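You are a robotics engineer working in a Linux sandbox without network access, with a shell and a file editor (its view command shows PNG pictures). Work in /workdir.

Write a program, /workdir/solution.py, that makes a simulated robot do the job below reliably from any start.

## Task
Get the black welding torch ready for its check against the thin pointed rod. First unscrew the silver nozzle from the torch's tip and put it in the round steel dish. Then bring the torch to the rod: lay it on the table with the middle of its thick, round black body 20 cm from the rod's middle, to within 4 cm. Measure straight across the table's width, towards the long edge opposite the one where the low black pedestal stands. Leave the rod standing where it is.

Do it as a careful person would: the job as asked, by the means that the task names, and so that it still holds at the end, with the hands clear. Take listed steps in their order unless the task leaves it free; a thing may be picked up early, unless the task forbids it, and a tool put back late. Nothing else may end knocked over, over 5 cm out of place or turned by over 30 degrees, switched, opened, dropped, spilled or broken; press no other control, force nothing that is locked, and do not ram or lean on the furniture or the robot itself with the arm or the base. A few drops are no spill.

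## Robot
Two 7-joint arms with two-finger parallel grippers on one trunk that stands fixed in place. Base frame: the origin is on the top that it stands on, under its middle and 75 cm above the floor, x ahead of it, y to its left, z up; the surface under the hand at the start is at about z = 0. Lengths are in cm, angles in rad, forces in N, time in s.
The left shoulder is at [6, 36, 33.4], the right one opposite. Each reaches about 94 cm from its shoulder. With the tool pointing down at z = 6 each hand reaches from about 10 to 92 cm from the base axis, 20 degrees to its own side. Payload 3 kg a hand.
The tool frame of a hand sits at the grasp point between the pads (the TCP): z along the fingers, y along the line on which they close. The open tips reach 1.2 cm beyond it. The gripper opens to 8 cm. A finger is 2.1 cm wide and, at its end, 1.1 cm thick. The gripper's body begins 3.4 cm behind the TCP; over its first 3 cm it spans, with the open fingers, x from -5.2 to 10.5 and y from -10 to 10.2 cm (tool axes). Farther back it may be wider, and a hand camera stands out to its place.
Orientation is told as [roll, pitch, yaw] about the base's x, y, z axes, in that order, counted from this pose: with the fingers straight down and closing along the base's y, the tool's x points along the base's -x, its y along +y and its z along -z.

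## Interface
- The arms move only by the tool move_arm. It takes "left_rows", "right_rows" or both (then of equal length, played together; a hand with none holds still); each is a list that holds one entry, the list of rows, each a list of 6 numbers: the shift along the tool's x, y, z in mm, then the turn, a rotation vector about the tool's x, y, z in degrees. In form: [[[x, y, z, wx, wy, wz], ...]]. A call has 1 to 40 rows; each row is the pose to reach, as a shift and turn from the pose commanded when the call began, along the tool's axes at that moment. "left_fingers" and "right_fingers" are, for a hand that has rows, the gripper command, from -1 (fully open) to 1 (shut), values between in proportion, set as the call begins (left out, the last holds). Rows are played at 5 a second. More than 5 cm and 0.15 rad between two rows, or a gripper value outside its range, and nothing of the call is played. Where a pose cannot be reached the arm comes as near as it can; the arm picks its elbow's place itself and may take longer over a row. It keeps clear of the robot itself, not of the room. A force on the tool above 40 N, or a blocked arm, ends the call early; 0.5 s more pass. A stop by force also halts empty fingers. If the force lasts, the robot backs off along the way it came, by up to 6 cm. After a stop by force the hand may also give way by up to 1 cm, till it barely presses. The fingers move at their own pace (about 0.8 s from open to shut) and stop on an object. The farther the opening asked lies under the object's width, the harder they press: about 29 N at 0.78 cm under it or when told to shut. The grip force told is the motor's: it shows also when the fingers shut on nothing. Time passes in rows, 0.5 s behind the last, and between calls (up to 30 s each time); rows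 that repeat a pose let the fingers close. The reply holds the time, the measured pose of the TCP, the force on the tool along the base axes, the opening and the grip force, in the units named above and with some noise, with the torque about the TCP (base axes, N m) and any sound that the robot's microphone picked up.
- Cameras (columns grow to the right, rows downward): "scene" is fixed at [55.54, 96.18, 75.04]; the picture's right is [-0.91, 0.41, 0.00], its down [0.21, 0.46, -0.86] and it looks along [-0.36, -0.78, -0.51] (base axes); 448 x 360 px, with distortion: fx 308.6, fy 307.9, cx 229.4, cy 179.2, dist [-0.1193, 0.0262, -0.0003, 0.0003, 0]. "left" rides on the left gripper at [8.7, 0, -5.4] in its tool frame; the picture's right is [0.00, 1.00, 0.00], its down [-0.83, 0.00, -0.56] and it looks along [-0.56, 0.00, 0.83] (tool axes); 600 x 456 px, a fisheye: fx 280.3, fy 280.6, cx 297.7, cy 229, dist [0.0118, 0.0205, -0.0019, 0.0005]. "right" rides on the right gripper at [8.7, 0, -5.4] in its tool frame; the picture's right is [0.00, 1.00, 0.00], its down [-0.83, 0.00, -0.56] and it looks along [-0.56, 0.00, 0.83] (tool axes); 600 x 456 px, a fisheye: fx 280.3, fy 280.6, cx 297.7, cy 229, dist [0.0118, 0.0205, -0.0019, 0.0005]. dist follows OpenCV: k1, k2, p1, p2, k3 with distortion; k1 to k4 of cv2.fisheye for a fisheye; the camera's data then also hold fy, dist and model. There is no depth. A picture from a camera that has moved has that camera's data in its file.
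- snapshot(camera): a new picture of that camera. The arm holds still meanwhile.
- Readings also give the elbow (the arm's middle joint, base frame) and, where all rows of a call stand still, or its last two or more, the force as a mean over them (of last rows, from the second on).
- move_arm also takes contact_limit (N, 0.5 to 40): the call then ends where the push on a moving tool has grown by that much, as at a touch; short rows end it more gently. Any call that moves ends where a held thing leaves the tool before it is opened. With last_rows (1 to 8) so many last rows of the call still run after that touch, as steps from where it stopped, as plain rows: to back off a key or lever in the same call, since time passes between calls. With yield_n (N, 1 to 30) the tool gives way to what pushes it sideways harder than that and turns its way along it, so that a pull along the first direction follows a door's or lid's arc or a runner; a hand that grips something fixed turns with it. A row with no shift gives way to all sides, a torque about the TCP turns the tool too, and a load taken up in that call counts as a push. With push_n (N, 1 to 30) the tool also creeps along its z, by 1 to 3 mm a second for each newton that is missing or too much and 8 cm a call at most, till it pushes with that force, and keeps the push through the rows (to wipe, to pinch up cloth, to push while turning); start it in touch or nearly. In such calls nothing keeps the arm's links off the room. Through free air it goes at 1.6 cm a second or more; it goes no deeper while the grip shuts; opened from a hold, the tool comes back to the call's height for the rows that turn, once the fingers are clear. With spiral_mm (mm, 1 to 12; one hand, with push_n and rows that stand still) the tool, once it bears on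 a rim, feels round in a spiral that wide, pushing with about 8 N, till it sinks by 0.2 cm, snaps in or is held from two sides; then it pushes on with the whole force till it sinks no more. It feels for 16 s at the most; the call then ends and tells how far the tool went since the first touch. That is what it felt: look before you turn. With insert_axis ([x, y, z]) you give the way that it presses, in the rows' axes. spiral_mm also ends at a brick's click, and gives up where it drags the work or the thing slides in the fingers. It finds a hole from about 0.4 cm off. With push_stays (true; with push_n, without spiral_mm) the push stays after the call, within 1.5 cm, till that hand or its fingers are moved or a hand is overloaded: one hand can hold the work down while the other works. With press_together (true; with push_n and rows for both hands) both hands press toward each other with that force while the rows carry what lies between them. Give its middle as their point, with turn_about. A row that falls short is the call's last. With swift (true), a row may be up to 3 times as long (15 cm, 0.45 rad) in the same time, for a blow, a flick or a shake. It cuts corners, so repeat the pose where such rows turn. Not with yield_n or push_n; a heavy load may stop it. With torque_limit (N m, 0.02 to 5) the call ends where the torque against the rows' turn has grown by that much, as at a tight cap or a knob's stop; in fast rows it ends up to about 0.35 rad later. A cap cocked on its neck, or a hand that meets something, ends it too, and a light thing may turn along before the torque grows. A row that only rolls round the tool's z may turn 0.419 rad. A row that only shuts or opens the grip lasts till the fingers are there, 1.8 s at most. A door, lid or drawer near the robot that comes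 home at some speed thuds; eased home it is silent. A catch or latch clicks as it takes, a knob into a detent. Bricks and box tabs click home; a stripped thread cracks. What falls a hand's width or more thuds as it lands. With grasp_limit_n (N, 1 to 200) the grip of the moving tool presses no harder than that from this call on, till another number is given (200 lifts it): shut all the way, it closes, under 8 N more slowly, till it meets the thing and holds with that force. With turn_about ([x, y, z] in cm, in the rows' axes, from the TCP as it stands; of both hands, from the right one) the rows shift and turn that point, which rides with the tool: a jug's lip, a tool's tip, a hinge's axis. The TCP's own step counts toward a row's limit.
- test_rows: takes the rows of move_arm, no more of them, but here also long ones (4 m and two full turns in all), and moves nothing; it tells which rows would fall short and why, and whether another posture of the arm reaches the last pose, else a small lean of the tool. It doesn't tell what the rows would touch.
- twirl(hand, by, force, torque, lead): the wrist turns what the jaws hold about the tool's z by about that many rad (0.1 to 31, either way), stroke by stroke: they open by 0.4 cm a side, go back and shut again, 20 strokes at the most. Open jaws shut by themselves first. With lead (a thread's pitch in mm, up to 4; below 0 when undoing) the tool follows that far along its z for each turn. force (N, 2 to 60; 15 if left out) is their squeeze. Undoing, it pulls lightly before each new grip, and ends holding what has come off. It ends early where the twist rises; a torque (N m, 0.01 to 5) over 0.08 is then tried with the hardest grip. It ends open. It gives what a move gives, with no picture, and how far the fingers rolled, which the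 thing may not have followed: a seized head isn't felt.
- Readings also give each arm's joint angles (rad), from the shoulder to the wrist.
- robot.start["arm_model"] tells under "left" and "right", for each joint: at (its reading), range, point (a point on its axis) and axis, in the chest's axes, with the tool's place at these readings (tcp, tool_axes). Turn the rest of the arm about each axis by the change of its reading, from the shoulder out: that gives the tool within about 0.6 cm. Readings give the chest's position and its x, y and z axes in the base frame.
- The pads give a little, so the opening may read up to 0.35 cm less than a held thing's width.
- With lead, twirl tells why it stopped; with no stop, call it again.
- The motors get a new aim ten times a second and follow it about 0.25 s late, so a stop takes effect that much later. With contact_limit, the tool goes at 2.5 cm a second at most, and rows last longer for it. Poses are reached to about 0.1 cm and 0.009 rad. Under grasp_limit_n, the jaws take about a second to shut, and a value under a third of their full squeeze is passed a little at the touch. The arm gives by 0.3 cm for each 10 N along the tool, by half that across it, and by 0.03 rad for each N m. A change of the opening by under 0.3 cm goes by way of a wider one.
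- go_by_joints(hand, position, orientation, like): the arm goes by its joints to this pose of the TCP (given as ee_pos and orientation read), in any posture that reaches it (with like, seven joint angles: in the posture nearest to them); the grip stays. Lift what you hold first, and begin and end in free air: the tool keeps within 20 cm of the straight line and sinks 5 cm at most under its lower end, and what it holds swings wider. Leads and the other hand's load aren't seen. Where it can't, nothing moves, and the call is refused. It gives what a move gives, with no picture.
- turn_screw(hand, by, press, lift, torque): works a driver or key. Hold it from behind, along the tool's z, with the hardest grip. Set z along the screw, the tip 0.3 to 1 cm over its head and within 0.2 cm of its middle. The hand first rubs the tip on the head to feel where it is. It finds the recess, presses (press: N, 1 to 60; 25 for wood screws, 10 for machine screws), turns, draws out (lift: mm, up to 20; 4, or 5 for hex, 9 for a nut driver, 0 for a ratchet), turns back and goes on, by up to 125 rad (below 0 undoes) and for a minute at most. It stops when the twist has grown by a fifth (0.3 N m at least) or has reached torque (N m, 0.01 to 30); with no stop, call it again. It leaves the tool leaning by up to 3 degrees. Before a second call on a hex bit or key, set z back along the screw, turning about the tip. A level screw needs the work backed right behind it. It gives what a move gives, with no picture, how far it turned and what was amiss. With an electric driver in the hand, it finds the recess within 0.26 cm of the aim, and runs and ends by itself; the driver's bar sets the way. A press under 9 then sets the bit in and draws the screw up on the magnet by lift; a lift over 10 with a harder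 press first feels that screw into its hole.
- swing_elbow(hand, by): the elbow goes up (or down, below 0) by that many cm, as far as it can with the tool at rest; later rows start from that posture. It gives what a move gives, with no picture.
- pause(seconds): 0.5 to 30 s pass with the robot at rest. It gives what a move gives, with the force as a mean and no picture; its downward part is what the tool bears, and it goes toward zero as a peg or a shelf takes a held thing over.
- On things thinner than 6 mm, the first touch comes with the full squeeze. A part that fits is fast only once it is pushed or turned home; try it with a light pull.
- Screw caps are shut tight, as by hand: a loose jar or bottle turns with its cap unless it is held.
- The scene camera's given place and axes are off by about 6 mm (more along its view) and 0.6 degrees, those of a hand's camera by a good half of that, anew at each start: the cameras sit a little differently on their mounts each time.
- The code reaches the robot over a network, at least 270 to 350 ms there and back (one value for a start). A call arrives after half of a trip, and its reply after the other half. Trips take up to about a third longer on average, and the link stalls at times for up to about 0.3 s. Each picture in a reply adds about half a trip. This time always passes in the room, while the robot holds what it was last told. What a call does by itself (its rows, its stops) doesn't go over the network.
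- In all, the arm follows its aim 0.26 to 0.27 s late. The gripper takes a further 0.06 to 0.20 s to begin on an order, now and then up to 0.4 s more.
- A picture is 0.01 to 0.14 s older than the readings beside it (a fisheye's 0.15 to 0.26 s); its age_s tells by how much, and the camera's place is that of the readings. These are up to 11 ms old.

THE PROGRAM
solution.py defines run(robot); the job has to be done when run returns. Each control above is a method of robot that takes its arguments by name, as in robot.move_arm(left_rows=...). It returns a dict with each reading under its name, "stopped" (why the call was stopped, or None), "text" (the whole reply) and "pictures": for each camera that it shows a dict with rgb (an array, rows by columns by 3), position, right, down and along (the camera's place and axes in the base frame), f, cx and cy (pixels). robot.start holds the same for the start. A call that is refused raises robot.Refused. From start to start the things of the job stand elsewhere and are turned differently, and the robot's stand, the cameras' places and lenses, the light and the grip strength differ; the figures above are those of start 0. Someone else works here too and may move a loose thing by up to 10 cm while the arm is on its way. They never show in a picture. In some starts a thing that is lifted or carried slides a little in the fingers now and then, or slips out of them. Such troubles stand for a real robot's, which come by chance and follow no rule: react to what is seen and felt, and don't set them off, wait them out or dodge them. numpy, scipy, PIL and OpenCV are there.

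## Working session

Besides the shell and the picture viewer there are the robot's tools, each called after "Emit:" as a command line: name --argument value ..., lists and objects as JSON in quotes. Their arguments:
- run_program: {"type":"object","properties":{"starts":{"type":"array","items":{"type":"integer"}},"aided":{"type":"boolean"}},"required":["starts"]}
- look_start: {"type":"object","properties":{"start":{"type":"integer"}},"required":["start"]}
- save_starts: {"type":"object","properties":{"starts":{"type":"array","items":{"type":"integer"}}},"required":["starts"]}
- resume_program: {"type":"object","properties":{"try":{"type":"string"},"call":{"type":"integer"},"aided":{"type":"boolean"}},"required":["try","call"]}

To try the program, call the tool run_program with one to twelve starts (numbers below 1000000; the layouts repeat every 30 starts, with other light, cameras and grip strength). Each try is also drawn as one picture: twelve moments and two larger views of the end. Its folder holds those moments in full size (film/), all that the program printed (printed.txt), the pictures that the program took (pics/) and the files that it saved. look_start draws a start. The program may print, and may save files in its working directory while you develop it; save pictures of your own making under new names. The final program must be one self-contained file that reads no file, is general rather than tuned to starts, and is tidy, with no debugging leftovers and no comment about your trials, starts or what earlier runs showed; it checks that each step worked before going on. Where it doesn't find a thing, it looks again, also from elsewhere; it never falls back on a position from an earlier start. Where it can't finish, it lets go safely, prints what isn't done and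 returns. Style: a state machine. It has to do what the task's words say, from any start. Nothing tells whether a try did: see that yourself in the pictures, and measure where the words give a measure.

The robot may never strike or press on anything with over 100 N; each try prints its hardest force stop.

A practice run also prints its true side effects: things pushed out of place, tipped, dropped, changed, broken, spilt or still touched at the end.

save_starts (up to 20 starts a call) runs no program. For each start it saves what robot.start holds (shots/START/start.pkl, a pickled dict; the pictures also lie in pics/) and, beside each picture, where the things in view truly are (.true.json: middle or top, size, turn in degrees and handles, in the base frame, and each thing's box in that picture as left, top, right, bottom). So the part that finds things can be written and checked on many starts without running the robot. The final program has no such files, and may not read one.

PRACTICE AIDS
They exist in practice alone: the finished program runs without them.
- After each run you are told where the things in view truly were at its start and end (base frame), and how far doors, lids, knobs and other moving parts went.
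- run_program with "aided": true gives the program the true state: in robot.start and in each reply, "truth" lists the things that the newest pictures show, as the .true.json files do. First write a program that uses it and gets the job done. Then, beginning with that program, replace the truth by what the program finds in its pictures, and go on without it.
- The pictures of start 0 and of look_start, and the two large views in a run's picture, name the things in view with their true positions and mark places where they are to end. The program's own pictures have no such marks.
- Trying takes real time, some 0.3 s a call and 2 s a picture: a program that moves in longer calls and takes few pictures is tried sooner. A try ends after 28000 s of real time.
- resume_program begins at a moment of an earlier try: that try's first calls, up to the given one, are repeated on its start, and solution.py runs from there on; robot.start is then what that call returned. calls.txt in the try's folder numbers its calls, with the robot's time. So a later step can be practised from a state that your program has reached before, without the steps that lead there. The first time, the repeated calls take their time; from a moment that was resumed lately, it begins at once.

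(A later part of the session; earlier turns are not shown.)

```bash
cd /workdir && cat src/a_base.py src/d_move.py
```

```text
"""Unscrew the welding torch's nozzle, put it in the dish and lay the torch down by the rod.

The right hand takes the torch by the nut at the root of its neck and stands it on its flange. The left hand
unscrews the nozzle and lays it in the dish. The right hand then lays the torch down at its distance from the rod.
After any trouble both hands are freed, everything is looked at anew, and the job goes on from what is seen.

Lengths are in cm, angles in rad, forces in N, all in the base frame unless said otherwise.
A pose is a pair (position, rotation matrix).
"""
import re
from contextlib import suppress

import cv2
import numpy as np
from scipy.spatial.transform import Rotation

X, Y, Z = np.eye(3)
FLAT = np.array([1.0, 1.0, 0.0])
HANDS = ("left", "right")
OTHER = {"left": "right", "right": "left"}
TOOL_DOWN = np.diag([-1.0, 1.0, -1.0])

# The things of the job. The torch's frame sits in the nut at the root of its neck,
# with z along the neck (away from the body) and x towards the side that the neck bends to.
TABLE_HALF_WIDTH, TABLE_HALF_LENGTH = 38.0, 58.0
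ROD_HEIGHT, GOAL_DISTANCE, GOAL_TOLERANCE = 13.7, 20.0, 4.0
DISH_RADIUS, DISH_RIM, DISH_FLOOR_RADIUS, DISH_FLOOR = 7.4, 4.2, 6.3, 1.4
NUT_WIDTH, NOZZLE_WIDTH, NOZZLE_LENGTH = 3.63, 1.9, 5.2
BODY_MIDDLE, BODY_RADIUS = np.array([0.0, 0.0, -6.4]), 4.9
FLANGE_DEPTH = 13.05
BEND = np.array([0.0, 0.0, 12.5])
NOZZLE_AXIS = np.array([np.sin(0.71), 0.0, np.cos(0.71)])
NOZZLE_MIDDLE = BEND + 7.6 * NOZZLE_AXIS
LYING_TILT, LYING_ROLL, ROLLED_OVER = 1.76, 1.42, (1.95, 2.5)


class Trouble(Exception):
    """A step did not work."""


class NoWay(Trouble):
    """No free way was found, and nothing has moved."""


# ---------------------------------------------------------------- geometry

def unit(v):
    v = np.asarray(v, float)
    return v / np.linalg.norm(v, axis=-1, keepdims=True)


def turn(vector):
    return Rotation.from_rotvec(vector).as_matrix()


def turn_between(a, b):
    """The rotation vector, in a's axes, that takes the axes a to the axes b."""
    return Rotation.from_matrix(a.T @ b).as_rotvec()


def axes(z, x):
    """The axes with this z, and x as near to the given one as can be."""
    z = unit(z)
    x = unit(x - z * np.dot(x, z))
    return np.column_stack([x, np.cross(z, x), z])


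def level(angle):
    return np.stack([np.cos(angle), np.sin(angle), np.zeros_like(angle)], -1)


def compose(a, b):
    return a[0] + a[1] @ b[0], a[1] @ b[1]


def inverse(pose):
    return -pose[1].T @ pose[0], pose[1].T


def shifted(pose, shift):
    return pose[0] + shift, pose[1]


def steps(poses, length, angle):
    """The poses along a path, after its first, no farther apart than length and angle."""
    out = []
    for (p, a), (q, b) in zip(poses, poses[1:]):
        w = turn_between(a, b)
        n = max(1, int(np.ceil(max(np.linalg.norm(q - p) / length, np.linalg.norm(w) / angle))))
        out += [(p + (q - p) * k / n, a @ turn(w * k / n)) for k in range(1, n + 1)]
    return out


def torch_at(stance):
    """The torch's pose from a stance.

    A stance holds the body's x, y and z, the neck's heading and its tilt from upright, the roll of the bend
    as the torch is taken up, and the lean by which hand and torch are then rolled on together.
    """
    angles = np.stack([stance[..., 3], stance[..., 4], stance[..., 5] + stance[..., 6] + np.pi], -1)
    rotation = Rotation.from_euler("ZYZ", angles.reshape(-1, 3)).as_matrix().reshape(*stance.shape[:-1], 3, 3)
    return stance[..., :3] - rotation @ BODY_MIDDLE, rotation


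def stance_of(x=0.0, y=0.0, z=0.0, heading=0.0, tilt=0.0, roll=0.0, lean=0.0):
    return np.stack(np.broadcast_arrays(x, y, z, heading, tilt, roll, lean), -1).astype(float)


def resting_tilt(roll):
    """The neck's tilt when the torch lies on its body and on its bend or, rolled over farther, on its tip."""
    return LYING_TILT + 0.23 * np.minimum(np.cos(roll) - np.cos(LYING_ROLL), 0.08)


def lying(x, y, heading, roll):
    """The stance of the torch as it lies on the table."""
    return stance_of(x, y, BODY_RADIUS, heading, resting_tilt(roll), roll)


def standing(x, y, heading, roll):
    """The stance of the torch as it stands on its flange."""
    return stance_of(x, y, FLANGE_DEPTH + BODY_MIDDLE[2], heading, 0.0, roll)


def leaned(stance, lean):
    """The same pose of the torch, for a hand that takes it rolled by lean about its neck."""
    return stance + stance_of(roll=-lean, lean=lean)


def is_standing(stance):
    return stance[4] < LYING_TILT / 2


def at_rest(stance):
    """The stance in which the torch comes to rest from this one."""
    x, y, _, heading, _, roll, lean = stance
    return (standing if is_standing(stance) else lying)(x, y, heading, roll + lean)


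def climb(score, start, step):
    """The parameters near start with the best score; score rates a whole array of parameter rows."""
    best, rng = np.array(start, float), np.random.default_rng(0)
    for scale in (1, 1, 0.6, 0.4, 0.25, 0.15):
        trials = best + np.vstack([np.zeros(len(best)), rng.normal(size=(250, len(best)))]) * np.multiply(step, scale)
        scores = score(trials)
        best = trials[np.argsort(scores)[-4:]].mean(0)
    return best, scores.max()


# ---------------------------------------------------------------- moving

HOLD = 0.2 * Z, axes([-np.sin(1.01), 0, -np.cos(1.01)], -Z)
CARRY_HEIGHT, MOST_LEAN = 10.5, 0.3
# The capsules round the things are this much wider than needed, which only a hand at the torch may use up.
PADDING = 0.9
STANCE_SCALE = stance_of(1, 1, 1.3, heading=18, tilt=18, lean=18)


class Arms:
    """The two arms with their cameras and latest readings."""

    def __init__(self, robot):
        self.robot, self.readings, self.rng = robot, robot.start, np.random.default_rng(0)
        self.chains, self.mounts, self.mounting_errors = {}, {}, {}
        for hand in HANDS:
            picture, tool = robot.start["pictures"][hand], self.pose(hand)
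            self.chains[hand] = Chain(robot.start["arm_model"][hand], robot.start["chest position"])
            self.mounts[hand] = compose(inverse(tool), (picture["position"], axes(picture["along"], picture["right"])))
            self.mounting_errors[hand] = mounting_error(picture, tool)

    def read(self, hand, name):
        return np.array(self.readings[f"{hand}_{name}"], float)

    def pose(self, hand):
        return self.read(hand, "ee_pos"), Rotation.from_euler("xyz", self.read(hand, "orientation")).as_matrix() @ TOOL_DOWN

    def shape(self, hand):
        return self.chains[hand].shape(self.read(hand, "joint angles")[None])[0]

    def grips(self, hand):
        """Whether the fingers are shut on anything."""
        return self.read(hand, "gripper_width") > 0.8 and self.read(hand, "grip_force") > 5

    def holds(self, hand, width, within=0.45):
        return self.grips(hand) and abs(self.read(hand, "gripper_width") - width) < within

    def wait(self, seconds):
        self.readings = self.robot.pause(seconds=seconds)

    def look(self, camera, masked=HANDS):
        """A new view, blind where the masked arms are."""
        picture = self.robot.snapshot(camera=camera)["pictures"][camera]
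        if camera in HANDS:
            picture = dict(picture, position=picture["position"] + self.pose(camera)[1] @ self.mounting_errors[camera])
        return View(picture, [sphere for hand in masked for sphere in self.shape(hand) if sphere[3] > 2.5])

    def aim(self, hand, eye, target, down):
        """The hand's pose at which its camera looks from eye at target, with the picture's lower edge towards down."""
        along = np.subtract(target, eye)
        return compose((np.array(eye, float), axes(along, np.cross(down, along))), inverse(self.mounts[hand]))

    def play(self, hand, rows, opening=None, **options):
        """Play rows of shifts (cm) and turns (rad) in the tool's axes; tells why they were stopped, if so."""
        if opening is not None:
            options[f"{hand}_fingers"] = 1 - opening / 4
        self.readings = self.robot.move_arm(**{f"{hand}_rows": in_robot_units(rows)}, **options)
        return self.readings["stopped"]

    def grip(self, hand, opening):
        """Shut or open the fingers; as a stop by force halts them, an opening is then ordered once more."""
        if self.play(hand, np.zeros((5, 6)), opening) and opening > 0:
            self.play(hand, np.zeros((5, 6)), opening)

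    def rows(self, hand, poses):
        position, rotation = self.pose(hand)
        return [[*(p - position) @ rotation, *turn_between(rotation, r)] for p, r in poses]

    def refusal(self, hand, path):
        """The index of the first pose of the path that the robot says it would not reach, if there is one."""
        reply = self.robot.test_rows(**{f"{hand}_rows": in_robot_units(self.rows(hand, path))})["text"]
        DBG('test', reply[:14], reply[reply.find('('):][:70])
        short = re.search(r"row (\d+)", reply)
        return int(short[1]) - 1 if short else None

    def probe(self, hand, path, length=2.5, angle=0.12, **options):
        """Move along a path; tells why it was stopped, if so."""
        poses = steps([self.pose(hand), *path], length, angle)
        for first in range(0, len(poses), 40):
            stopped = self.play(hand, self.rows(hand, poses[first:first + 40]), **options)
            if stopped:
                return stopped
        miss = np.array(self.rows(hand, poses[-1:])[0])
        if np.linalg.norm(miss[:3]) > 2 or np.linalg.norm(miss[3:]) > 0.1:
            raise Trouble(f"the {hand} arm fell short of its way")
        return None

    def move(self, hand, path, **options):
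        """Move along a path that should be free."""
        stopped = self.probe(hand, path, **options)
        if stopped:
            raise Trouble(f"the {hand} arm was stopped: {stopped}")

    def bear_down(self, hand, push):
        """Go up or down until the table pushes about this hard on the hand; the longer it takes, the less exactly."""
        for count in range(30):
            missing = push - self.read(hand, "force")[2]
            if abs(missing) < 2 + count / 8:
                return
            DBG('  bear', self.read(hand, "force"), self.pose(hand)[0])
            shift = -Z * np.clip(0.03 * missing, -0.4, 0.4) @ self.pose(hand)[1]
            self.play(hand, [[*shift, 0, 0, 0]] * 3)
        raise Trouble(f"the {hand} hand's load does not come to rest on the table")

    def back_off(self, hand, obstacles):
        """Draw the hand into free air, backwards or upwards, by the way with the most room that it can follow."""
        start, obstacles = self.pose(hand), [*obstacles, *TRUNK, *as_capsules(self.shape(OTHER[hand]))]
        if start[0][2] > 20 and gaps(put(start, HAND_SHAPE), obstacles).min() > 4:
            return
        outward = unit((start[0] - self.shape(hand)[0, :3]) * FLAT)
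        outs = [shifted(start, 12 * unit(way)) for way in (-start[1][:, 2], Z - start[1][:, 2], Z, Z + 0.7 * outward)]
        paths = [[out, shifted(out, Z * max(0, 22 - out[0][2]))] for out in outs]

        def crowding(path):
            return sum(np.exp(-gaps(put(pose, HAND_SHAPE), obstacles).min()) for pose in steps([start, *path], 1, 1))

        DBG('back off', hand, [round(float(crowding(path)), 1) for path in paths])
        paths.sort(key=crowding)
        for path in paths + [path[:1] for path in paths]:
            if self.refusal(hand, path) is None and not self.probe(hand, path, length=0.5, contact_limit=10):
                return
        if gaps(put(self.pose(hand), HAND_SHAPE), obstacles).min() < 0:
            raise Trouble(f"the {hand} hand cannot be drawn back")

    def reach(self, hand, paths, obstacles, passed=(), costs=None):
        """Go by the joints to the start of the path that the arm can follow best, and tell its index.

        What is passed is avoided on the way to the start only, and an arm that is in a tight spot may leave it.
        Costs count against the paths.
        """
        chain, now, tries = self.chains[hand], self.read(hand, "joint angles"), 16
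        obstacles = [*obstacles, *TRUNK, *as_capsules(self.shape(OTHER[hand]))]
        seeds = np.vstack([now, chain.home + self.rng.normal(size=(tries - 1, 7)) * [0.6, 0.3, 0.6, 0.3, 0.7, 0.4, 1.3]])
        stations = [[np.repeat(part, tries, 0) for part in zip(*poses)] for poses in zip(*paths)]
        first, margin = chain.solve(stations[0], np.tile(seeds, (len(paths), 1)), 50)
        shares = np.linspace(0, 1, 15)[:, None, None] ** 1.4
        postures = now + shares * (first - now)
        room = np.array([chain.room(q, [*obstacles, *passed]) for q in postures])
        room = (room + np.maximum(1 - room[0], 0) * (1 - shares[..., 0]))[1:].min(0)
        track = np.stack([chain.forward(q)[0] for q in postures])
        detour = (np.maximum(np.linalg.norm(track - track[0] - shares * (track[-1] - track[0]), axis=2).max(0) - 18, 0)
                  + np.maximum(track[[0, -1], :, 2].min(0) - track[..., 2].min(0) - 4, 0))
        q = first
        for station in stations[1:]:
            q, slack = chain.solve(station, q, 14)
            margin, room = np.minimum(margin, slack), np.minimum(room, chain.room(q, obstacles))
        index = np.arange(len(q)) // tries
        score = np.minimum(margin, 0.5) + np.minimum(room, 5) / 10 - 0.06 * np.linalg.norm(first - now, axis=1)
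        score -= 0.05 * detour + (0 if costs is None else np.take(costs, index))
        good = [k for k in np.argsort(-score) if margin[k] > 0.03 and room[k] > 0]
        unlike = [k for n, k in enumerate(good) if all(abs(first[k] - first[other]).max() > 0.3 for other in good[:n])]
        for best in unlike[:10]:
            position, rotation = paths[index[best]][0]
            orientation = Rotation.from_matrix(rotation @ TOOL_DOWN).as_euler("xyz")
            DBG('reach', hand, int(index[best]), 'margin %.2f room %.1f' % (margin[best], room[best]), now, first[best])
            try:
                self.readings = self.robot.go_by_joints(hand=hand, position=position.tolist(),
                                                        orientation=orientation.tolist(), like=first[best].tolist())
            except self.robot.Refused:
                continue
            if self.readings["stopped"]:
                raise Trouble(f"the {hand} arm was stopped: {self.readings['stopped']}")
            return index[best]
        DBG('no way', np.sort(margin)[-3:], np.sort(room)[-3:], np.sort(np.minimum(margin * 10, room))[-3:])
        raise NoWay(f"the {hand} arm finds no free way")


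def in_robot_units(rows):
    return [(np.array(rows) * np.repeat([10, 180 / np.pi], 3)).tolist()]


def holding(stance, off=0.0, along=0.0):
    """The pose of the hand that holds the torch by its nut in this stance, or is so far off it and along its neck."""
    return compose(torch_at(stance - stance_of(roll=stance[..., 5])), shifted(HOLD, [off, 0, along]))


def hand_path(way):
    """The poses, in short steps, of the hand that takes the torch along a way of stances."""
    return [holding(stance) for stance in sample(way, int(leg_lengths(way).sum() / 1.8) + 1, 1)]


def crosswise(nozzle, angle, back=0.0, out=0.0):
    """The pose of a hand across the nozzle, turned about it by angle from above, drawn back and moved out along it."""
    middle, axis = nozzle
    rotation = turn(axis * angle) @ axes(axis * axis[2] - Z, axis)
    return middle + out * axis - back * rotation[:, 2], rotation


def from_above(point, axis, height, tilt=0.0):
    """The pose of the left hand so high over a point, its x along axis or tilted up from that.

    Near its own foot the arm has to lean outward, the more the higher it is.
    """
    away = (point - LEFT_FOOT) * FLAT
    lean = np.clip((33 - np.linalg.norm(away)) / 22, 0, 0.65) * min(1, 0.4 + height / 14)
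    down = unit(axis * np.tan(tilt) - unit(away) * np.tan(lean) - Z)
    return point - down * height, axes(down, axis)


class CarryPlanner:
    """Plans how the right hand carries the torch, by breeding ways that are drawn at random.

    A way is an array of stances: the start, one above it, three in free air, one just over the end, and the end.
    """

    def __init__(self, arms, table, things, start, cost, blocked):
        self.arms, self.table, self.things, self.start, self.cost = arms, table, things, start, cost
        self.trunk, self.blocked, self.refused = TRUNK + as_capsules(arms.shape("left")[::2]), blocked, []
        shoulder, elbow = arms.shape("left")[[0, 5], :3]
        self.left_arm = [(LEFT_FOOT, shoulder, 0), (shoulder, elbow, 0)]

    def room(self, stances, spare=0.0):
        """The room round the torch and the hand, beyond what is wanted."""
        torch, hand = put(torch_at(stances), TORCH_SHAPE), holding(stances)
        spheres = np.concatenate([torch, put(hand, HAND_SHAPE)], -2)
        wanted = np.minimum(np.linalg.norm((stances - self.start)[..., :2], axis=-1) / 5 - PADDING, 1)
        return np.min([gaps(spheres, self.trunk).min(-1) - spare, gaps(spheres, self.things).min(-1) - wanted,
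                       gaps(put(hand, SHY_SHAPE[:2]), [(LEFT_FOOT, LEFT_FOOT + 12 * Z, 0.6)]).min(-1),
                       self.table.inside(torch[..., :3]).min(-1) + 15 * spare - 1,
                       self.table.inside(stances[..., :3]) - 6], 0)

    def doubt(self, stances):
        """How likely ways through these stances are to fail: near the left arm, or near stances that failed lately."""
        nearness = -gaps(put(holding(stances), SHY_SHAPE), self.left_arm).min((-1, -2))
        apart = [np.linalg.norm((stances - failed) * STANCE_SCALE, axis=-1).min(-1)
                 for failed in self.blocked + self.refused[-12:]]
        return 0.8 * np.maximum(nearness, 0) + sum(2 * np.exp(-(d / 5) ** 2) + np.exp(-(d / 15) ** 2) for d in apart)

    def rate(self, ways, count):
        """Each way's score, judged at so many stances, and whether it is free and within the arm's reach."""
        stances = sample(ways[:, 1:], count)
        to_go = np.linalg.norm(stances[..., :3] - ways[:, -1:, :3], axis=-1)
        room = self.room(stances, np.minimum(to_go / 8, 1.5))
        tightest = room.min(1)
        crowding = (3 * np.exp(-np.maximum(tightest, 0)) + 6 * np.maximum(0.2 - tightest, 0)
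                    + 3 * np.exp(-room.clip(-3) / 3).mean(1))
        over_things = gaps(put(torch_at(stances), TORCH_SHAPE[::3]) * [1, 1, 0, 1], self.things).min((1, 2)) < 0
        q, margin = np.tile(self.arms.read("right", "joint angles"), (len(ways), 1)), np.inf
        for station in stances.transpose(1, 0, 2):
            q, slack = self.arms.chains["right"].solve(holding(station), q, 3)
            margin = np.minimum(margin, slack)
        strain = 6 * np.exp(-8 * np.maximum(margin, 0)) - 30 * np.minimum(margin, 0)
        effort = 0.015 * leg_lengths(ways).sum(1) + 0.1 * ways[..., 2].max(1) + 4 * abs(ways[:, -1, 6])
        cost = crowding + over_things + strain + effort + self.doubt(stances) + self.cost(ways[:, -1])
        return -cost, (tightest > 0) & (margin > 0.02)

    def complete(self, free, ends):
        """The ways through these free stances to these ends."""
        start = np.broadcast_to(self.start, ends.shape)
        ends[:, 6] = np.clip(ends[:, 6], -MOST_LEAN, MOST_LEAN)
        ends[:, 4] = 0 if is_standing(ends[0]) else resting_tilt(ends[:, 5:].sum(1))
        ways = np.stack([start, start, *free.transpose(1, 0, 2), ends + stance_of(z=1), ends], 1)
        ways[:, 1:4, 2] = np.maximum(ways[:, 1:4, 2], CARRY_HEIGHT)
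        ways[:, 2:4, 6] = np.clip(ways[:, 2:4, 6], -MOST_LEAN, MOST_LEAN)
        ways[:, 2:4, 4] = np.clip(ways[:, 2:4, 4], 0, resting_tilt(ways[:, 2:4, 5:].sum(-1)))
        ways[:, 4, 2], ways[:, 4, 4:] = np.maximum(ways[:, 4, 2], ends[:, 2] + 3.5), ends[:, 4:]
        return ways

    def draw(self, goal, count):
        rng, many = self.arms.rng, 10 * count
        spread = 12 * rng.random(many) ** 2
        ends = goal + rng.uniform(-1, 1, (many, 7)) * stance_of(spread, spread, heading=np.pi)
        ends[:, 6] = rng.choice([-MOST_LEAN, 0, MOST_LEAN], many)
        merit = np.minimum(self.room(ends), 1) * 3 - self.doubt(ends[:, None]) - self.cost(ends) + rng.gumbel(size=many)
        ends = ends[np.argsort(-merit)[:count]]
        swing = (ends[:, 3] - self.start[3] + np.pi) % (2 * np.pi) - np.pi
        ends[:, 3] = self.start[3] + swing - 2 * np.pi * np.sign(swing) * (rng.random(count) < abs(swing) / 12)
        shares = np.minimum(np.sort(rng.uniform(0.1, 1.1, (count, 3, 7)), 1) + [[0], [0], [1]], 1)
        free = self.start + (ends - self.start)[:, None] * shares
        wildness = rng.random((count, 1, 1))
        free += rng.normal(size=free.shape) * stance_of(20, 20, heading=0.6, tilt=0.4) * [[1], [1], [0.3]] * wildness
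        free[..., 2] += rng.uniform(0, 55, (count, 3)) * wildness[..., 0] ** 2
        return self.complete(free, ends)

    def select(self, ways, score, count, alike):
        """The best ways, with no more than so many that are alike in their height and their end's heading."""
        ways = ways[np.argsort(-score)]
        kind = np.round(ways[:, -1, 3] / 0.6) + 0.5 * (ways[..., 2].max(1) > 22)
        return ways[np.tril(kind == kind[:, None]).sum(1) <= alike][:count]

    def breed(self, ways, generations):
        rng = self.arms.rng
        for count in np.linspace(30, 12, generations).astype(int):
            parents = self.select(ways, self.rate(ways, rng.integers(22, 30))[0], count, 3)
            ways = np.repeat(parents, 300 // count, 0)
            noise = rng.normal(size=ways.shape) * rng.uniform(0.1, 1.3, (len(ways), 1, 1)) * (rng.random(ways.shape) < 0.35)
            free = ways[:, 2:5] + noise[:, 2:5] * stance_of(5, 5, 5, heading=0.3, tilt=0.3, lean=0.1) * [[1], [1], [0.6]]
            ends = ways[:, -1] + noise[:, -1] * stance_of(0.7, 0.7, heading=0.12, lean=0.1)
            ways = np.vstack([parents, self.complete(free, ends)])
        return ways

    def plan(self, goal):
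        """A free way that ends near the goal and that the robot says it can follow."""
        for _ in range(10):
            ways = self.breed(self.draw(goal, 1500), 16)
            for _ in range(7):
                ways = self.breed(ways, 7)
                score, good = self.rate(ways, 100)
                DBG('carry', ways[score.argmax(), 2:5, :5].round(1).tolist(), ways[score.argmax(), -1], 'score', score.max(), good.sum())
                if not good.any():
                    self.refused.append(ways[score.argmax(), -1])
                    continue
                way = ways[good][score[good].argmax()]
                stances = np.vstack([sample(way[:5], 32, 1), sample(way[4:], 6, 1)])
                refused = self.arms.refusal("right", [holding(stance) for stance in stances])
                if refused is None:
                    return way
                self.refused.append(stances[refused:refused + 3].mean(0))
        raise NoWay("there is no free way for the torch")


def leg_lengths(ways):
    return np.linalg.norm(np.diff(ways, axis=-2) * STANCE_SCALE, axis=-1) + 1e-6


def sample(ways, count, crowding=1.3):
    """So many stances along each of the ways, closer together towards the end."""
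    legs = leg_lengths(ways)[..., None, :]
    marks = legs.sum(-1, keepdims=True) * (1 - np.linspace(1, 0, count + 1)[1:, None] ** crowding)
    return ways[..., :1, :] + np.clip((marks - legs.cumsum(-1)) / legs + 1, 0, 1) @ np.diff(ways, axis=-2)
```

```bash
cd /workdir && cat src/e_job.py
```

```text
# ---------------------------------------------------------------- the job

WORK_SPOT, WORK_HEADING, HOLD_DOWN = np.array([48.0, -19.0, 0.0]), 1.5, 5.0
STROKE, STROKE_LEAD, MOST_STROKES = np.radians(60), 0.035, 18
# The heights by which the left hand comes down with or to the loose nozzle, and the tilts and headings it may have.
DESCENT, TILTS, COMPASS = (19, 12, 8, 4, 2, 0), (0, 0.3, 0.55), level(np.arange(8) * np.pi / 4)
# A torch that lies no farther than this from its goal is not laid again.
GOOD_ENOUGH = 3.3
MOST_STEPS, MOST_TROUBLES, MOST_LAYINGS = 120, 12, 4
# Where the left camera goes and looks for a survey; the right one mirrors it. One pair of lookouts for each try.
LOOKOUTS = [(((30, 20, 46), (48, 14, 0)), ((52, 26, 52), (54, 22, 0))),
            (((36, 16, 50), (16, 8, 0)), ((56, 24, 46), (38, 12, 0))),
            (((34, 34, 44), (40, 30, 0)), ((58, 18, 54), (44, 16, 0)))]
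PARKING = (40, 44, 48), (34, 14, 0)
# What is known of the nozzle: it is let go unseen, dropped unseen, or seen lying astray, before it is in the dish or lost.
ON_TORCH, IN_HAND, LET_GO, DROPPED, ASTRAY, IN_DISH, LOST = range(7)


class Job:
    """The job as a state machine: each state is a method that returns the next one, or raises Trouble."""

    def __init__(self, robot):
        self.arms, self.failures = Arms(robot), (Trouble, robot.Refused)
        self.table = self.rod = self.dish = self.torch = self.nozzle = self.stroke_start = None
        self.nozzle_is, self.guesses = ON_TORCH, iter([ON_TORCH])
        self.strokes, self.times_laid, self.blocked = 0, 0, []

    def run(self):
        state, troubles = self.survey, 0
        for _ in range(MOST_STEPS):
            try:
                state = state()
            except self.failures as trouble:
                print(f"Trouble: {trouble}")
                state, troubles = self.recover, troubles + 1
            if state is None or troubles == MOST_TROUBLES:
                break
        if state is not None:
            self.give_up()
        if self.nozzle_is != IN_DISH:
            print("Not done: the nozzle is not seen in the dish.")
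        if self.miss() > GOAL_TOLERANCE:
            print("Not done: the torch does not lie at its place by the rod.")

    # ------------------------------------------------------------ what is known

    def things(self):
        """Capsules round the rod and the dish, as far as they are known."""
        rod = [] if self.rod is None else [(self.rod, self.rod + Z * ROD_HEIGHT, 2.0)]
        rim = [] if self.dish is None else self.dish + COMPASS * (DISH_RADIUS - 3) + Z
        return rod + [(point, point, 4.0) for point in rim]

    def round_nozzle(self, radius):
        """A capsule round the nozzle, if it lies astray."""
        return [(self.nozzle[0], self.nozzle[0], radius)] if self.nozzle_is == ASTRAY else []

    def torch_shape(self):
        return [] if self.torch is None else as_capsules(put(torch_at(self.torch), TORCH_SHAPE))

    def goal(self):
        return self.rod + GOAL_DISTANCE * self.table.across

    def miss(self):
        """How far the middle of the torch's body lies from its goal; endless unless it lies free on the table."""
        if self.rod is None or self.torch is None or is_standing(self.torch) or self.arms.grips("right"):
            return np.inf
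        if gaps(put(torch_at(self.torch), TORCH_SHAPE), TRUNK).min() < -TOUCHING:
            return np.inf
        return np.linalg.norm(self.torch[:2] - self.goal()[:2])

    def free_spot(self, near, radius, capsules):
        """The place on the table, as near to the given one as can be, with this much room round it."""
        spots = clear_spots(self.table.points(1.0), radius, self.things() + TRUNK + capsules)
        spots = spots[self.table.inside(spots) > radius]
        return spots[np.linalg.norm(spots - near, axis=1).argmin()]

    # ------------------------------------------------------------ looking

    def face(self, hand, lookout):
        """Take the hand's camera to a lookout or above it, turned as the arm can best; with no way there it stays."""
        eye, target = np.multiply(lookout, [1, 1 if hand == "left" else -1, 1])
        choices = [(angle, rise) for angle in np.linspace(-2.4, 2.4, 7) for rise in (0, 8)]
        paths = [[self.arms.aim(hand, eye + Z * rise, target, level(angle))] for angle, rise in choices]
        if min(np.linalg.norm(pose[0] - self.arms.pose(hand)[0]) for pose, in paths) > 1:
            with suppress(NoWay):
                self.arms.reach(hand, paths, self.things() + self.torch_shape(),
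                                costs=[0.2 * abs(angle) + rise / 20 for angle, rise in choices])

    def overview(self, hands, lookouts):
        views = []
        for lookout in lookouts:
            for hand in hands:
                self.face(hand, lookout)
                views.append(self.arms.look(hand))
        return views + [self.arms.look("scene")]

    def seek_nozzle(self, views):
        """Look for the loose nozzle in the dish and on the table; tells whether it is seen."""
        taken = TRUNK + self.torch_shape() + [(self.dish, self.dish, DISH_RADIUS - 1)]
        spots = clear_spots(self.table.points(0.7) + Z, 1, taken)
        on_table = find_nozzle(views, spots[self.table.inside(spots) > 0.5])
        in_dish = find_nozzle_in_dish(views, self.dish)
        if in_dish and self.nozzle_is == LET_GO:
            self.nozzle_is = IN_DISH
        elif on_table or in_dish:
            self.nozzle, self.nozzle_is = on_table or in_dish, ASTRAY
        return bool(on_table or in_dish)

    def sight_torch(self, expected):
        """Look at the torch with the right camera, and take the best fit round the expected stance."""
        views, shifts = [self.arms.look("right", masked=["right"])], [0] if is_standing(expected) else [-2.4, 0, 2.4]
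        stance, score = max((fit_torch(views, expected + stance_of(*level(expected[3]) * shift), (0.6, 0.3, 0.15))
                             for shift in shifts), key=lambda fit: fit[1])
        DBG('sight', stance, score, 'moved', stance[:4] - expected[:4])
        if score < 0.37:
            raise Trouble("the torch is not where it should be")
        if is_standing(stance):
            stance[3] = expected[3]  # its bend is out of this camera's sight
        self.torch = stance
        return views

    def sight_dish(self, view, reach):
        """The dish's middle, so near to where it was seen."""
        dish = find_dish([view], grid(self.dish, reach, 0.3), 0.3)
        DBG('dish', dish, self.dish)
        if dish is None:
            raise Trouble("the dish is not where it was seen")
        return dish

    # ------------------------------------------------------------ handling

    def carry(self, goal, cost):
        """Carry the torch to a stance near the goal, and lower it until the table bears it; cost rates offsets."""
        arms, things = self.arms, self.things() + self.round_nozzle(3)
        way = CarryPlanner(arms, self.table, things, self.torch, lambda ends: cost(ends - goal), self.blocked).plan(goal)
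        arms.move("right", hand_path(way[:2]), length=0.6)
        DBG('lifted', arms.read("right", "force"), arms.read("right", "moment") @ arms.pose("right")[1], arms.read("right", "gripper_width"))
        try:
            arms.move("right", hand_path(way[1:5]))
            DBG('carried', arms.read("right", "force"), arms.read("right", "moment") @ arms.pose("right")[1], arms.read("right", "gripper_width"))
            down = [shifted(holding(way[-1]), Z * height) for height in (1, -2.5)]
            arms.probe("right", down, length=0.3, contact_limit=7)
            DBG('touched', arms.pose("right")[0] - holding(way[-1])[0], arms.read("right", "force"), arms.read("right", "gripper_width"))
            arms.bear_down("right", -1)
            if not arms.grips("right"):
                raise Trouble("the torch has slipped out of the hand")
        except Trouble:
            self.turn_back(way)
            raise
        self.torch = way[-1]

    def turn_back(self, way):
        """After a broken-off carry, take the torch back over its start, or note where it fell."""
        stances = sample(way[1:], int(leg_lengths(way).sum() / 1.8), 1)
        misses = np.array(self.arms.rows("right", [holding(stance) for stance in stances]))
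        reached = np.linalg.norm(misses * np.repeat([1, 18], 3), axis=1).argmin()
        if self.arms.grips("right"):
            self.blocked.append(stances[reached])
            self.arms.move("right", [holding(stance) for stance in (*stances[:reached][::-1], way[1])], contact_limit=15)
        else:
            self.torch = at_rest(stances[reached])

    def feel_nozzle(self, angle, cocking=0.0):
        """Shut the left hand on the nozzle at this angle about it; pads that are cocked stay a little farther apart."""
        arms = self.arms
        middle, rotation = crosswise(self.nozzle, angle)
        arms.grip("left", 4.2)
        arms.bear_down("right", HOLD_DOWN)
        arms.move("left", [(middle, rotation @ turn(Z * cocking))], angle=0.14)
        arms.grip("left", 0)
        if not arms.holds("left", NOZZLE_WIDTH + abs(cocking)):
            if self.strokes and arms.read("left", "gripper_width") < NOZZLE_WIDTH:
                self.nozzle_is = DROPPED
            raise Trouble("the left hand does not feel the nozzle")
        if not cocking:
            self.centre_on_nozzle()

    def centre_on_nozzle(self):
        """The nozzle lies to the side to which it pulls the shut hand."""
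        sideways = self.arms.pose("left")[1][:, 1]
        pull = self.arms.read("left", "force") @ sideways
        DBG('  pull %.1f' % pull, self.arms.read("left", "moment") @ self.arms.pose("left")[1], self.arms.read("left", "gripper_width"))
        self.nozzle = self.nozzle[0] + sideways * np.clip(pull / 30, -0.4, 0.4), self.nozzle[1]

    def stroke(self, parts, rows, cocking=0.0):
        """Take the nozzle and turn it open by one stroke, in parts of so many rows; tells the greatest torque felt."""
        arms, torques = self.arms, []
        self.feel_nozzle(self.stroke_start, cocking)
        step = self.nozzle[1] @ arms.pose("left")[1] * STROKE / parts / rows
        for _ in range(parts):
            stopped = arms.play("left", [[0, 0, 0, *step * (k + 1)] for k in range(rows)], swift=bool(cocking))
            torques.append(-arms.read("left", "moment") @ self.nozzle[1])
            if stopped:
                break
        DBG('  stroke', self.strokes, cocking, np.array(torques), arms.read("right", "force")[2], arms.read("left", "grip_force"))
        self.strokes += 1
        if not cocking:
            self.centre_on_nozzle()
            if self.strokes > 7 and self.follows_pull():
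                self.nozzle_is = IN_HAND
        return max(torques)

    def follows_pull(self):
        """Whether the nozzle in the left hand follows a pull along its axis with next to no force."""
        for _ in range(5):
            self.arms.play("left", [[0.3, 0, 0, 0, 0, 0]] * 3)
            DBG('  drawn', self.arms.read("left", "force") @ self.nozzle[1])
            if self.arms.read("left", "force") @ self.nozzle[1] < -2.5:
                return False
        return self.arms.holds("left", NOZZLE_WIDTH)

    def mind_nozzle(self):
        if not self.arms.holds("left", NOZZLE_WIDTH):
            raise Trouble("the nozzle is not in the hand")

    def let_go(self, hand):
        """Lower a load that hangs in the hand onto the table, open the hand and draw it away."""
        arms = self.arms
        if arms.grips(hand) and hand == "right" and arms.read(hand, "force")[2] < -6:
            position, rotation = arms.pose(hand)
            arms.probe(hand, [(position * FLAT + 2 * Z, rotation)], length=0.4, contact_limit=7)
            arms.bear_down(hand, -1)
        if arms.read(hand, "grip_force") > 5:
            arms.grip(hand, min(8, arms.read(hand, "gripper_width") + 2.4))
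        arms.back_off(hand, self.things() + self.torch_shape())

    # ------------------------------------------------------------ states

    def survey(self):
        """Find the table and the things of the job, from one pair of lookouts after the other."""
        held, astray = self.arms.grips("right"), self.nozzle_is in (LET_GO, DROPPED, ASTRAY)
        rod, dish, torch = None, None, self.torch if held else None
        for lookouts in LOOKOUTS:
            views = self.overview(["left"] if held else HANDS, lookouts)
            self.table = self.table or find_table(views)
            if self.table is None:
                continue
            rod = find_rod(views, self.table.points(0.4)) if rod is None else rod
            dish = find_dish(views, self.table.points(0.7), 0.7) if dish is None else dish
            torch = find_torch(views, self.table.points(0.7)) if torch is None else torch
            found, known = (rod, dish, torch), (self.rod, self.dish, self.torch)
            self.rod, self.dish, self.torch = (old if new is None else new for new, old in zip(found, known))
            if all(thing is not None for thing in found) and (not astray or self.seek_nozzle(views)):
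                return self.go_on
        if self.rod is None or self.dish is None or torch is None:
            raise Trouble("the things of the job are not all to be seen")
        if astray and not self.seek_nozzle(views):
            self.nozzle_is = next(self.guesses, LOST) if self.nozzle_is == DROPPED else LOST
        return self.go_on

    def go_on(self):
        """Choose the step that is due."""
        held = self.arms.grips("right")
        if self.nozzle_is == IN_HAND:
            return self.place_nozzle
        torch_is_clear = gaps(put(torch_at(self.torch), TORCH_SHAPE), self.round_nozzle(11)).min() > 0
        if self.nozzle_is == ASTRAY and (held or torch_is_clear):
            return self.fetch_nozzle
        if self.nozzle_is in (ON_TORCH, ASTRAY):
            return self.stand_torch if held else self.take_torch
        if self.miss() < (GOAL_TOLERANCE if self.times_laid > 1 else GOOD_ENOUGH) or self.times_laid == MOST_LAYINGS:
            return None
        return self.lay_torch if held else self.take_torch

    def take_torch(self):
        """Take the torch by its nut with the right hand: from above if it lies, from either side if it stands."""
        arms = self.arms
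        x, y, _, heading, _, roll, _ = at_rest(self.torch)
        if is_standing(self.torch):
            holds = [standing(x, y, heading, roll), standing(x, y, heading + 2 * roll, -roll)]
        else:
            holds = [leaned(lying(x, y, heading, roll), lean) for lean in (0, -MOST_LEAN, MOST_LEAN)]
        choices = [(hold, away) for hold in holds for away in ((20, 7), (14, 2))]
        paths = [[holding(hold, *away), holding(hold, 9), holding(hold)] for hold, away in choices]
        costs = [abs(hold[6]) - 0.2 * np.cos(hold[3] - WORK_HEADING) - away[0] / 20 for hold, away in choices]
        bare_things = [(a, b, radius - PADDING) for a, b, radius in self.things()]
        self.face("left", PARKING)
        arms.grip("right", 8)
        hold, _ = choices[arms.reach("right", paths, bare_things, self.torch_shape(), costs)]
        self.sight_torch(hold)
        arms.move("right", [holding(self.torch, 9)])
        self.sight_torch(self.torch)
        arms.probe("right", [holding(self.torch, 6), holding(self.torch)], length=0.5, opening=6.5, contact_limit=8)
        DBG('at nut', arms.pose("right")[0] - holding(self.torch)[0], arms.read("right", "force"))
        if np.linalg.norm(arms.pose("right")[0] - holding(self.torch)[0]) > 1:
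            raise Trouble("the right hand does not get round the torch's nut")
        arms.grip("right", 0)
        DBG('shut', arms.read("right", "force") @ arms.pose("right")[1], arms.read("right", "gripper_width"), arms.read("right", "grip_force"))
        if not arms.holds("right", NUT_WIDTH):
            raise Trouble("the right hand missed the torch's nut")
        return self.go_on

    def stand_torch(self):
        """Stand the torch on its flange between the arms, and hold it down; if it has shifted in the hand, take it anew."""
        arms, leeway = self.arms, 1.0 if is_standing(self.torch) else 0.45
        goal = standing(*self.free_spot(WORK_SPOT, 9, self.round_nozzle(13))[:2], WORK_HEADING, self.torch[5])
        self.carry(goal, lambda off: 0.3 * np.linalg.norm(off[:, :2], axis=1) + 20 * (1 - np.cos(off[:, 3])))
        if abs((arms.pose("right")[0] - holding(self.torch)[0])[2]) > leeway or not arms.holds("right", NUT_WIDTH, 0.15):
            self.let_go("right")
            return self.take_torch
        arms.bear_down("right", HOLD_DOWN)
        return self.meet_nozzle if self.nozzle_is == ON_TORCH else self.survey

    def meet_nozzle(self):
        """Look at the nozzle from two sides with the left camera, and bring the left hand round it."""
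        arms, torch = self.arms, torch_at(self.torch)
        nozzle = torch[0] + torch[1] @ NOZZLE_MIDDLE, torch[1] @ NOZZLE_AXIS
        starts = np.radians([-105, 45, -90, 30, -120, 60, -75, 15])
        stations = (0, 20, 0), (0, 10, 0), (1, 10, 0), (1, 0, 0), (0, 0, 0), (0.5, 0, 8), (0.2, 12, 6)
        paths = [[crosswise(nozzle, start + STROKE * turned, back, out) for turned, back, out in stations]
                 for start in starts]
        arms.grip("left", 8)
        index = arms.reach("left", paths, self.things(), self.torch_shape())
        self.stroke_start, views = starts[index], []
        for pose in paths[index][1:3]:
            arms.move("left", [pose])
            views.append(arms.look("left", masked=["left"]))
        torch, score = fit_nozzle(views, torch)
        self.nozzle = torch[0] + torch[1] @ (NOZZLE_MIDDLE + 0.2 * NOZZLE_AXIS), torch[1] @ NOZZLE_AXIS
        DBG('nozzle', self.nozzle[0], self.nozzle[1], 'prior', nozzle[0], nozzle[1], score)
        if score < 0.4:
            raise Trouble("the torch's tip is not seen where it should be")
        arms.move("left", [crosswise(self.nozzle, self.stroke_start + STROKE, 4)])
        arms.move("left", [crosswise(self.nozzle, self.stroke_start + STROKE)], length=0.5, contact_limit=6)
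        self.feel_nozzle(self.stroke_start + STROKE)
        return self.loosen

    def loosen(self):
        """Crack the nozzle's thread by slow strokes and by quick ones with the pads set askew, until it turns lightly."""
        for cocking in (-0.15, 0.15, -0.2, -0.1, 0.2, -0.15):
            if self.stroke(5, 3) < 0.09 or self.nozzle_is == IN_HAND:
                return self.unscrew
            self.stroke(1, 3, cocking)
        raise Trouble("the nozzle does not come loose")

    def unscrew(self):
        """Turn the nozzle stroke by stroke until it follows a light pull, and draw it off."""
        for _ in range(MOST_STROKES):
            if self.nozzle_is == IN_HAND:
                off = crosswise(self.nozzle, self.stroke_start + STROKE / 2, out=8)
                away = crosswise(self.nozzle, self.stroke_start + STROKE / 5, back=12, out=6)
                self.arms.move("left", [off], length=0.5, contact_limit=8)
                self.arms.move("left", [away])
                return self.place_nozzle
            self.stroke(1, 8)
            self.nozzle = self.nozzle[0] + STROKE_LEAD * self.nozzle[1], self.nozzle[1]
        raise Trouble("the nozzle does not come off")

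    def place_nozzle(self):
        """Lay the nozzle on the free part of the dish's floor."""
        arms = self.arms
        self.mind_nozzle()
        arms.reach("left", [[from_above(self.dish, axis, 24)] for axis in COMPASS], self.things() + self.torch_shape())
        self.mind_nozzle()
        view = arms.look("left")
        self.dish = self.sight_dish(view, 14)
        choices = [(middle + Z * (3.5 + 0.9 * tilt), axis * side, tilt, copper)
                   for middle, axis, copper in free_places(view, self.dish) for side in (1, -1) for tilt in TILTS]
        paths = [[from_above(point, axis, height, tilt) for height in DESCENT] for point, axis, tilt, _ in choices]
        path = paths[arms.reach("left", paths, self.things()[:1] + self.torch_shape(),
                                costs=[0.3 * tilt + 5 * copper for _, _, tilt, copper in choices])]
        arms.move("left", path[1:3])
        if np.linalg.norm(self.sight_dish(arms.look("left"), 10) - self.dish) > 1.2:
            raise Trouble("the dish has been moved")
        arms.probe("left", path[3:], length=0.4, contact_limit=4)
        DBG('in dish', arms.pose("left")[0] - path[-1][0], arms.read("left", "force"))
        self.mind_nozzle()
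        if np.linalg.norm(arms.pose("left")[0] - path[-1][0]) > 1.5:
            raise Trouble("the nozzle does not get down into the dish")
        arms.grip("left", NOZZLE_WIDTH + 0.7)
        self.nozzle_is = LET_GO
        arms.move("left", path[4:2:-1], length=1)
        views = []
        for part in (path[2:0:-1], path[:1]):
            arms.move("left", part, opening=8)
            views.append(arms.look("left", masked=["left"]))
        if find_nozzle_in_dish(views, self.dish):
            self.nozzle_is = IN_DISH
        return self.survey

    def fetch_nozzle(self):
        """Pick up the stray nozzle from above with the left hand."""
        arms, (middle, axis) = self.arms, self.nozzle
        self.nozzle_is, in_dish = LET_GO, middle[2] > DISH_FLOOR
        obstacles = self.things()[:1 if in_dish else None] + self.torch_shape()
        choices = [(side, tilt) for side in (1, -1) for tilt in TILTS]

        def path(side, tilt):
            return [from_above(middle + Z * (0.5 + 0.6 * tilt), axis * side, height, tilt) for height in DESCENT]

        if not arms.grips("right"):
            self.face("right", PARKING)
        arms.grip("left", 8)
        side, tilt = choices[arms.reach("left", [path(*choice) for choice in choices], obstacles,
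                                        costs=[0.6 * tilt for _, tilt in choices])]
        views = [arms.look("left", masked=["left"])]
        arms.move("left", path(side, tilt)[1:3])
        views.append(arms.look("left", masked=["left"]))
        nearby = grid(middle, 3, 0.4).reshape(-1, 3) + Z
        found = find_nozzle_in_dish(views, self.dish) if in_dish else find_nozzle(views, nearby)
        if found is None:
            raise Trouble("the nozzle is not where it was seen")
        middle, axis = found[0], found[1] * np.sign(found[1] @ axis)
        arms.move("left", path(side, tilt)[2:4], opening=NOZZLE_WIDTH + (1.2 if in_dish else 2.2))
        arms.probe("left", path(side, tilt)[4:], length=0.4, contact_limit=4)
        DBG('at nozzle', arms.pose("left")[0] - path(side, tilt)[-1][0], arms.read("left", "force"))
        arms.grip("left", 0)
        self.mind_nozzle()
        self.nozzle_is = IN_HAND
        arms.move("left", path(side, tilt)[4::-1], length=1.5)
        return self.place_nozzle

    def lay_torch(self):
        """Lay the torch down at its distance from the rod."""
        arms, goal = self.arms, lying(*self.goal()[:2], 0, self.torch[5])
        self.face("left", PARKING)
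        self.carry(goal, lambda off: np.polyval([0.03, 0.3, 0], (off[:, :2] ** 2).sum(1)))
        arms.grip("right", 7)
        self.torch, self.times_laid = at_rest(self.torch), self.times_laid + 1
        arms.move("right", [shifted(arms.pose("right"), Z * 6)], length=1, contact_limit=8)
        arms.back_off("right", self.things() + self.torch_shape())
        return self.check

    def check(self):
        """Measure where the torch lies and where the rod stands now."""
        views = self.sight_torch(self.torch)
        rod = find_rod(views + [self.arms.look("left"), self.arms.look("scene")], self.table.points(0.4))
        DBG('check', self.torch, rod, self.miss())
        return self.go_on if rod is not None and np.linalg.norm(rod - self.rod) < 1 else self.survey

    def recover(self):
        """Free both hands, keeping only the loose nozzle, to look at everything anew."""
        self.arms.wait(1.5)
        if self.nozzle_is == IN_HAND and self.arms.grips("left"):
            self.arms.back_off("left", self.things() + self.torch_shape())
        else:
            self.nozzle_is = DROPPED if self.nozzle_is == IN_HAND else self.nozzle_is
            self.let_go("left")
        self.face("left", PARKING)
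        self.let_go("right")
        return self.survey

    def give_up(self):
        """Set down what the hands hold, and draw them away."""
        arms = self.arms
        with suppress(*self.failures):
            if self.nozzle_is == IN_HAND and arms.grips("left"):
                spot = self.free_spot(arms.pose("left")[0], 11, self.torch_shape()) + Z * 1.5
                paths = [[from_above(spot, axis, height) for height in (16, 8, 0)] for axis in COMPASS]
                path = paths[arms.reach("left", paths, self.things() + self.torch_shape())]
                arms.probe("left", path, length=0.5, contact_limit=4)
        for hand in HANDS:
            with suppress(*self.failures):
                self.let_go(hand)


def run(robot):
    Job(robot).run()
```

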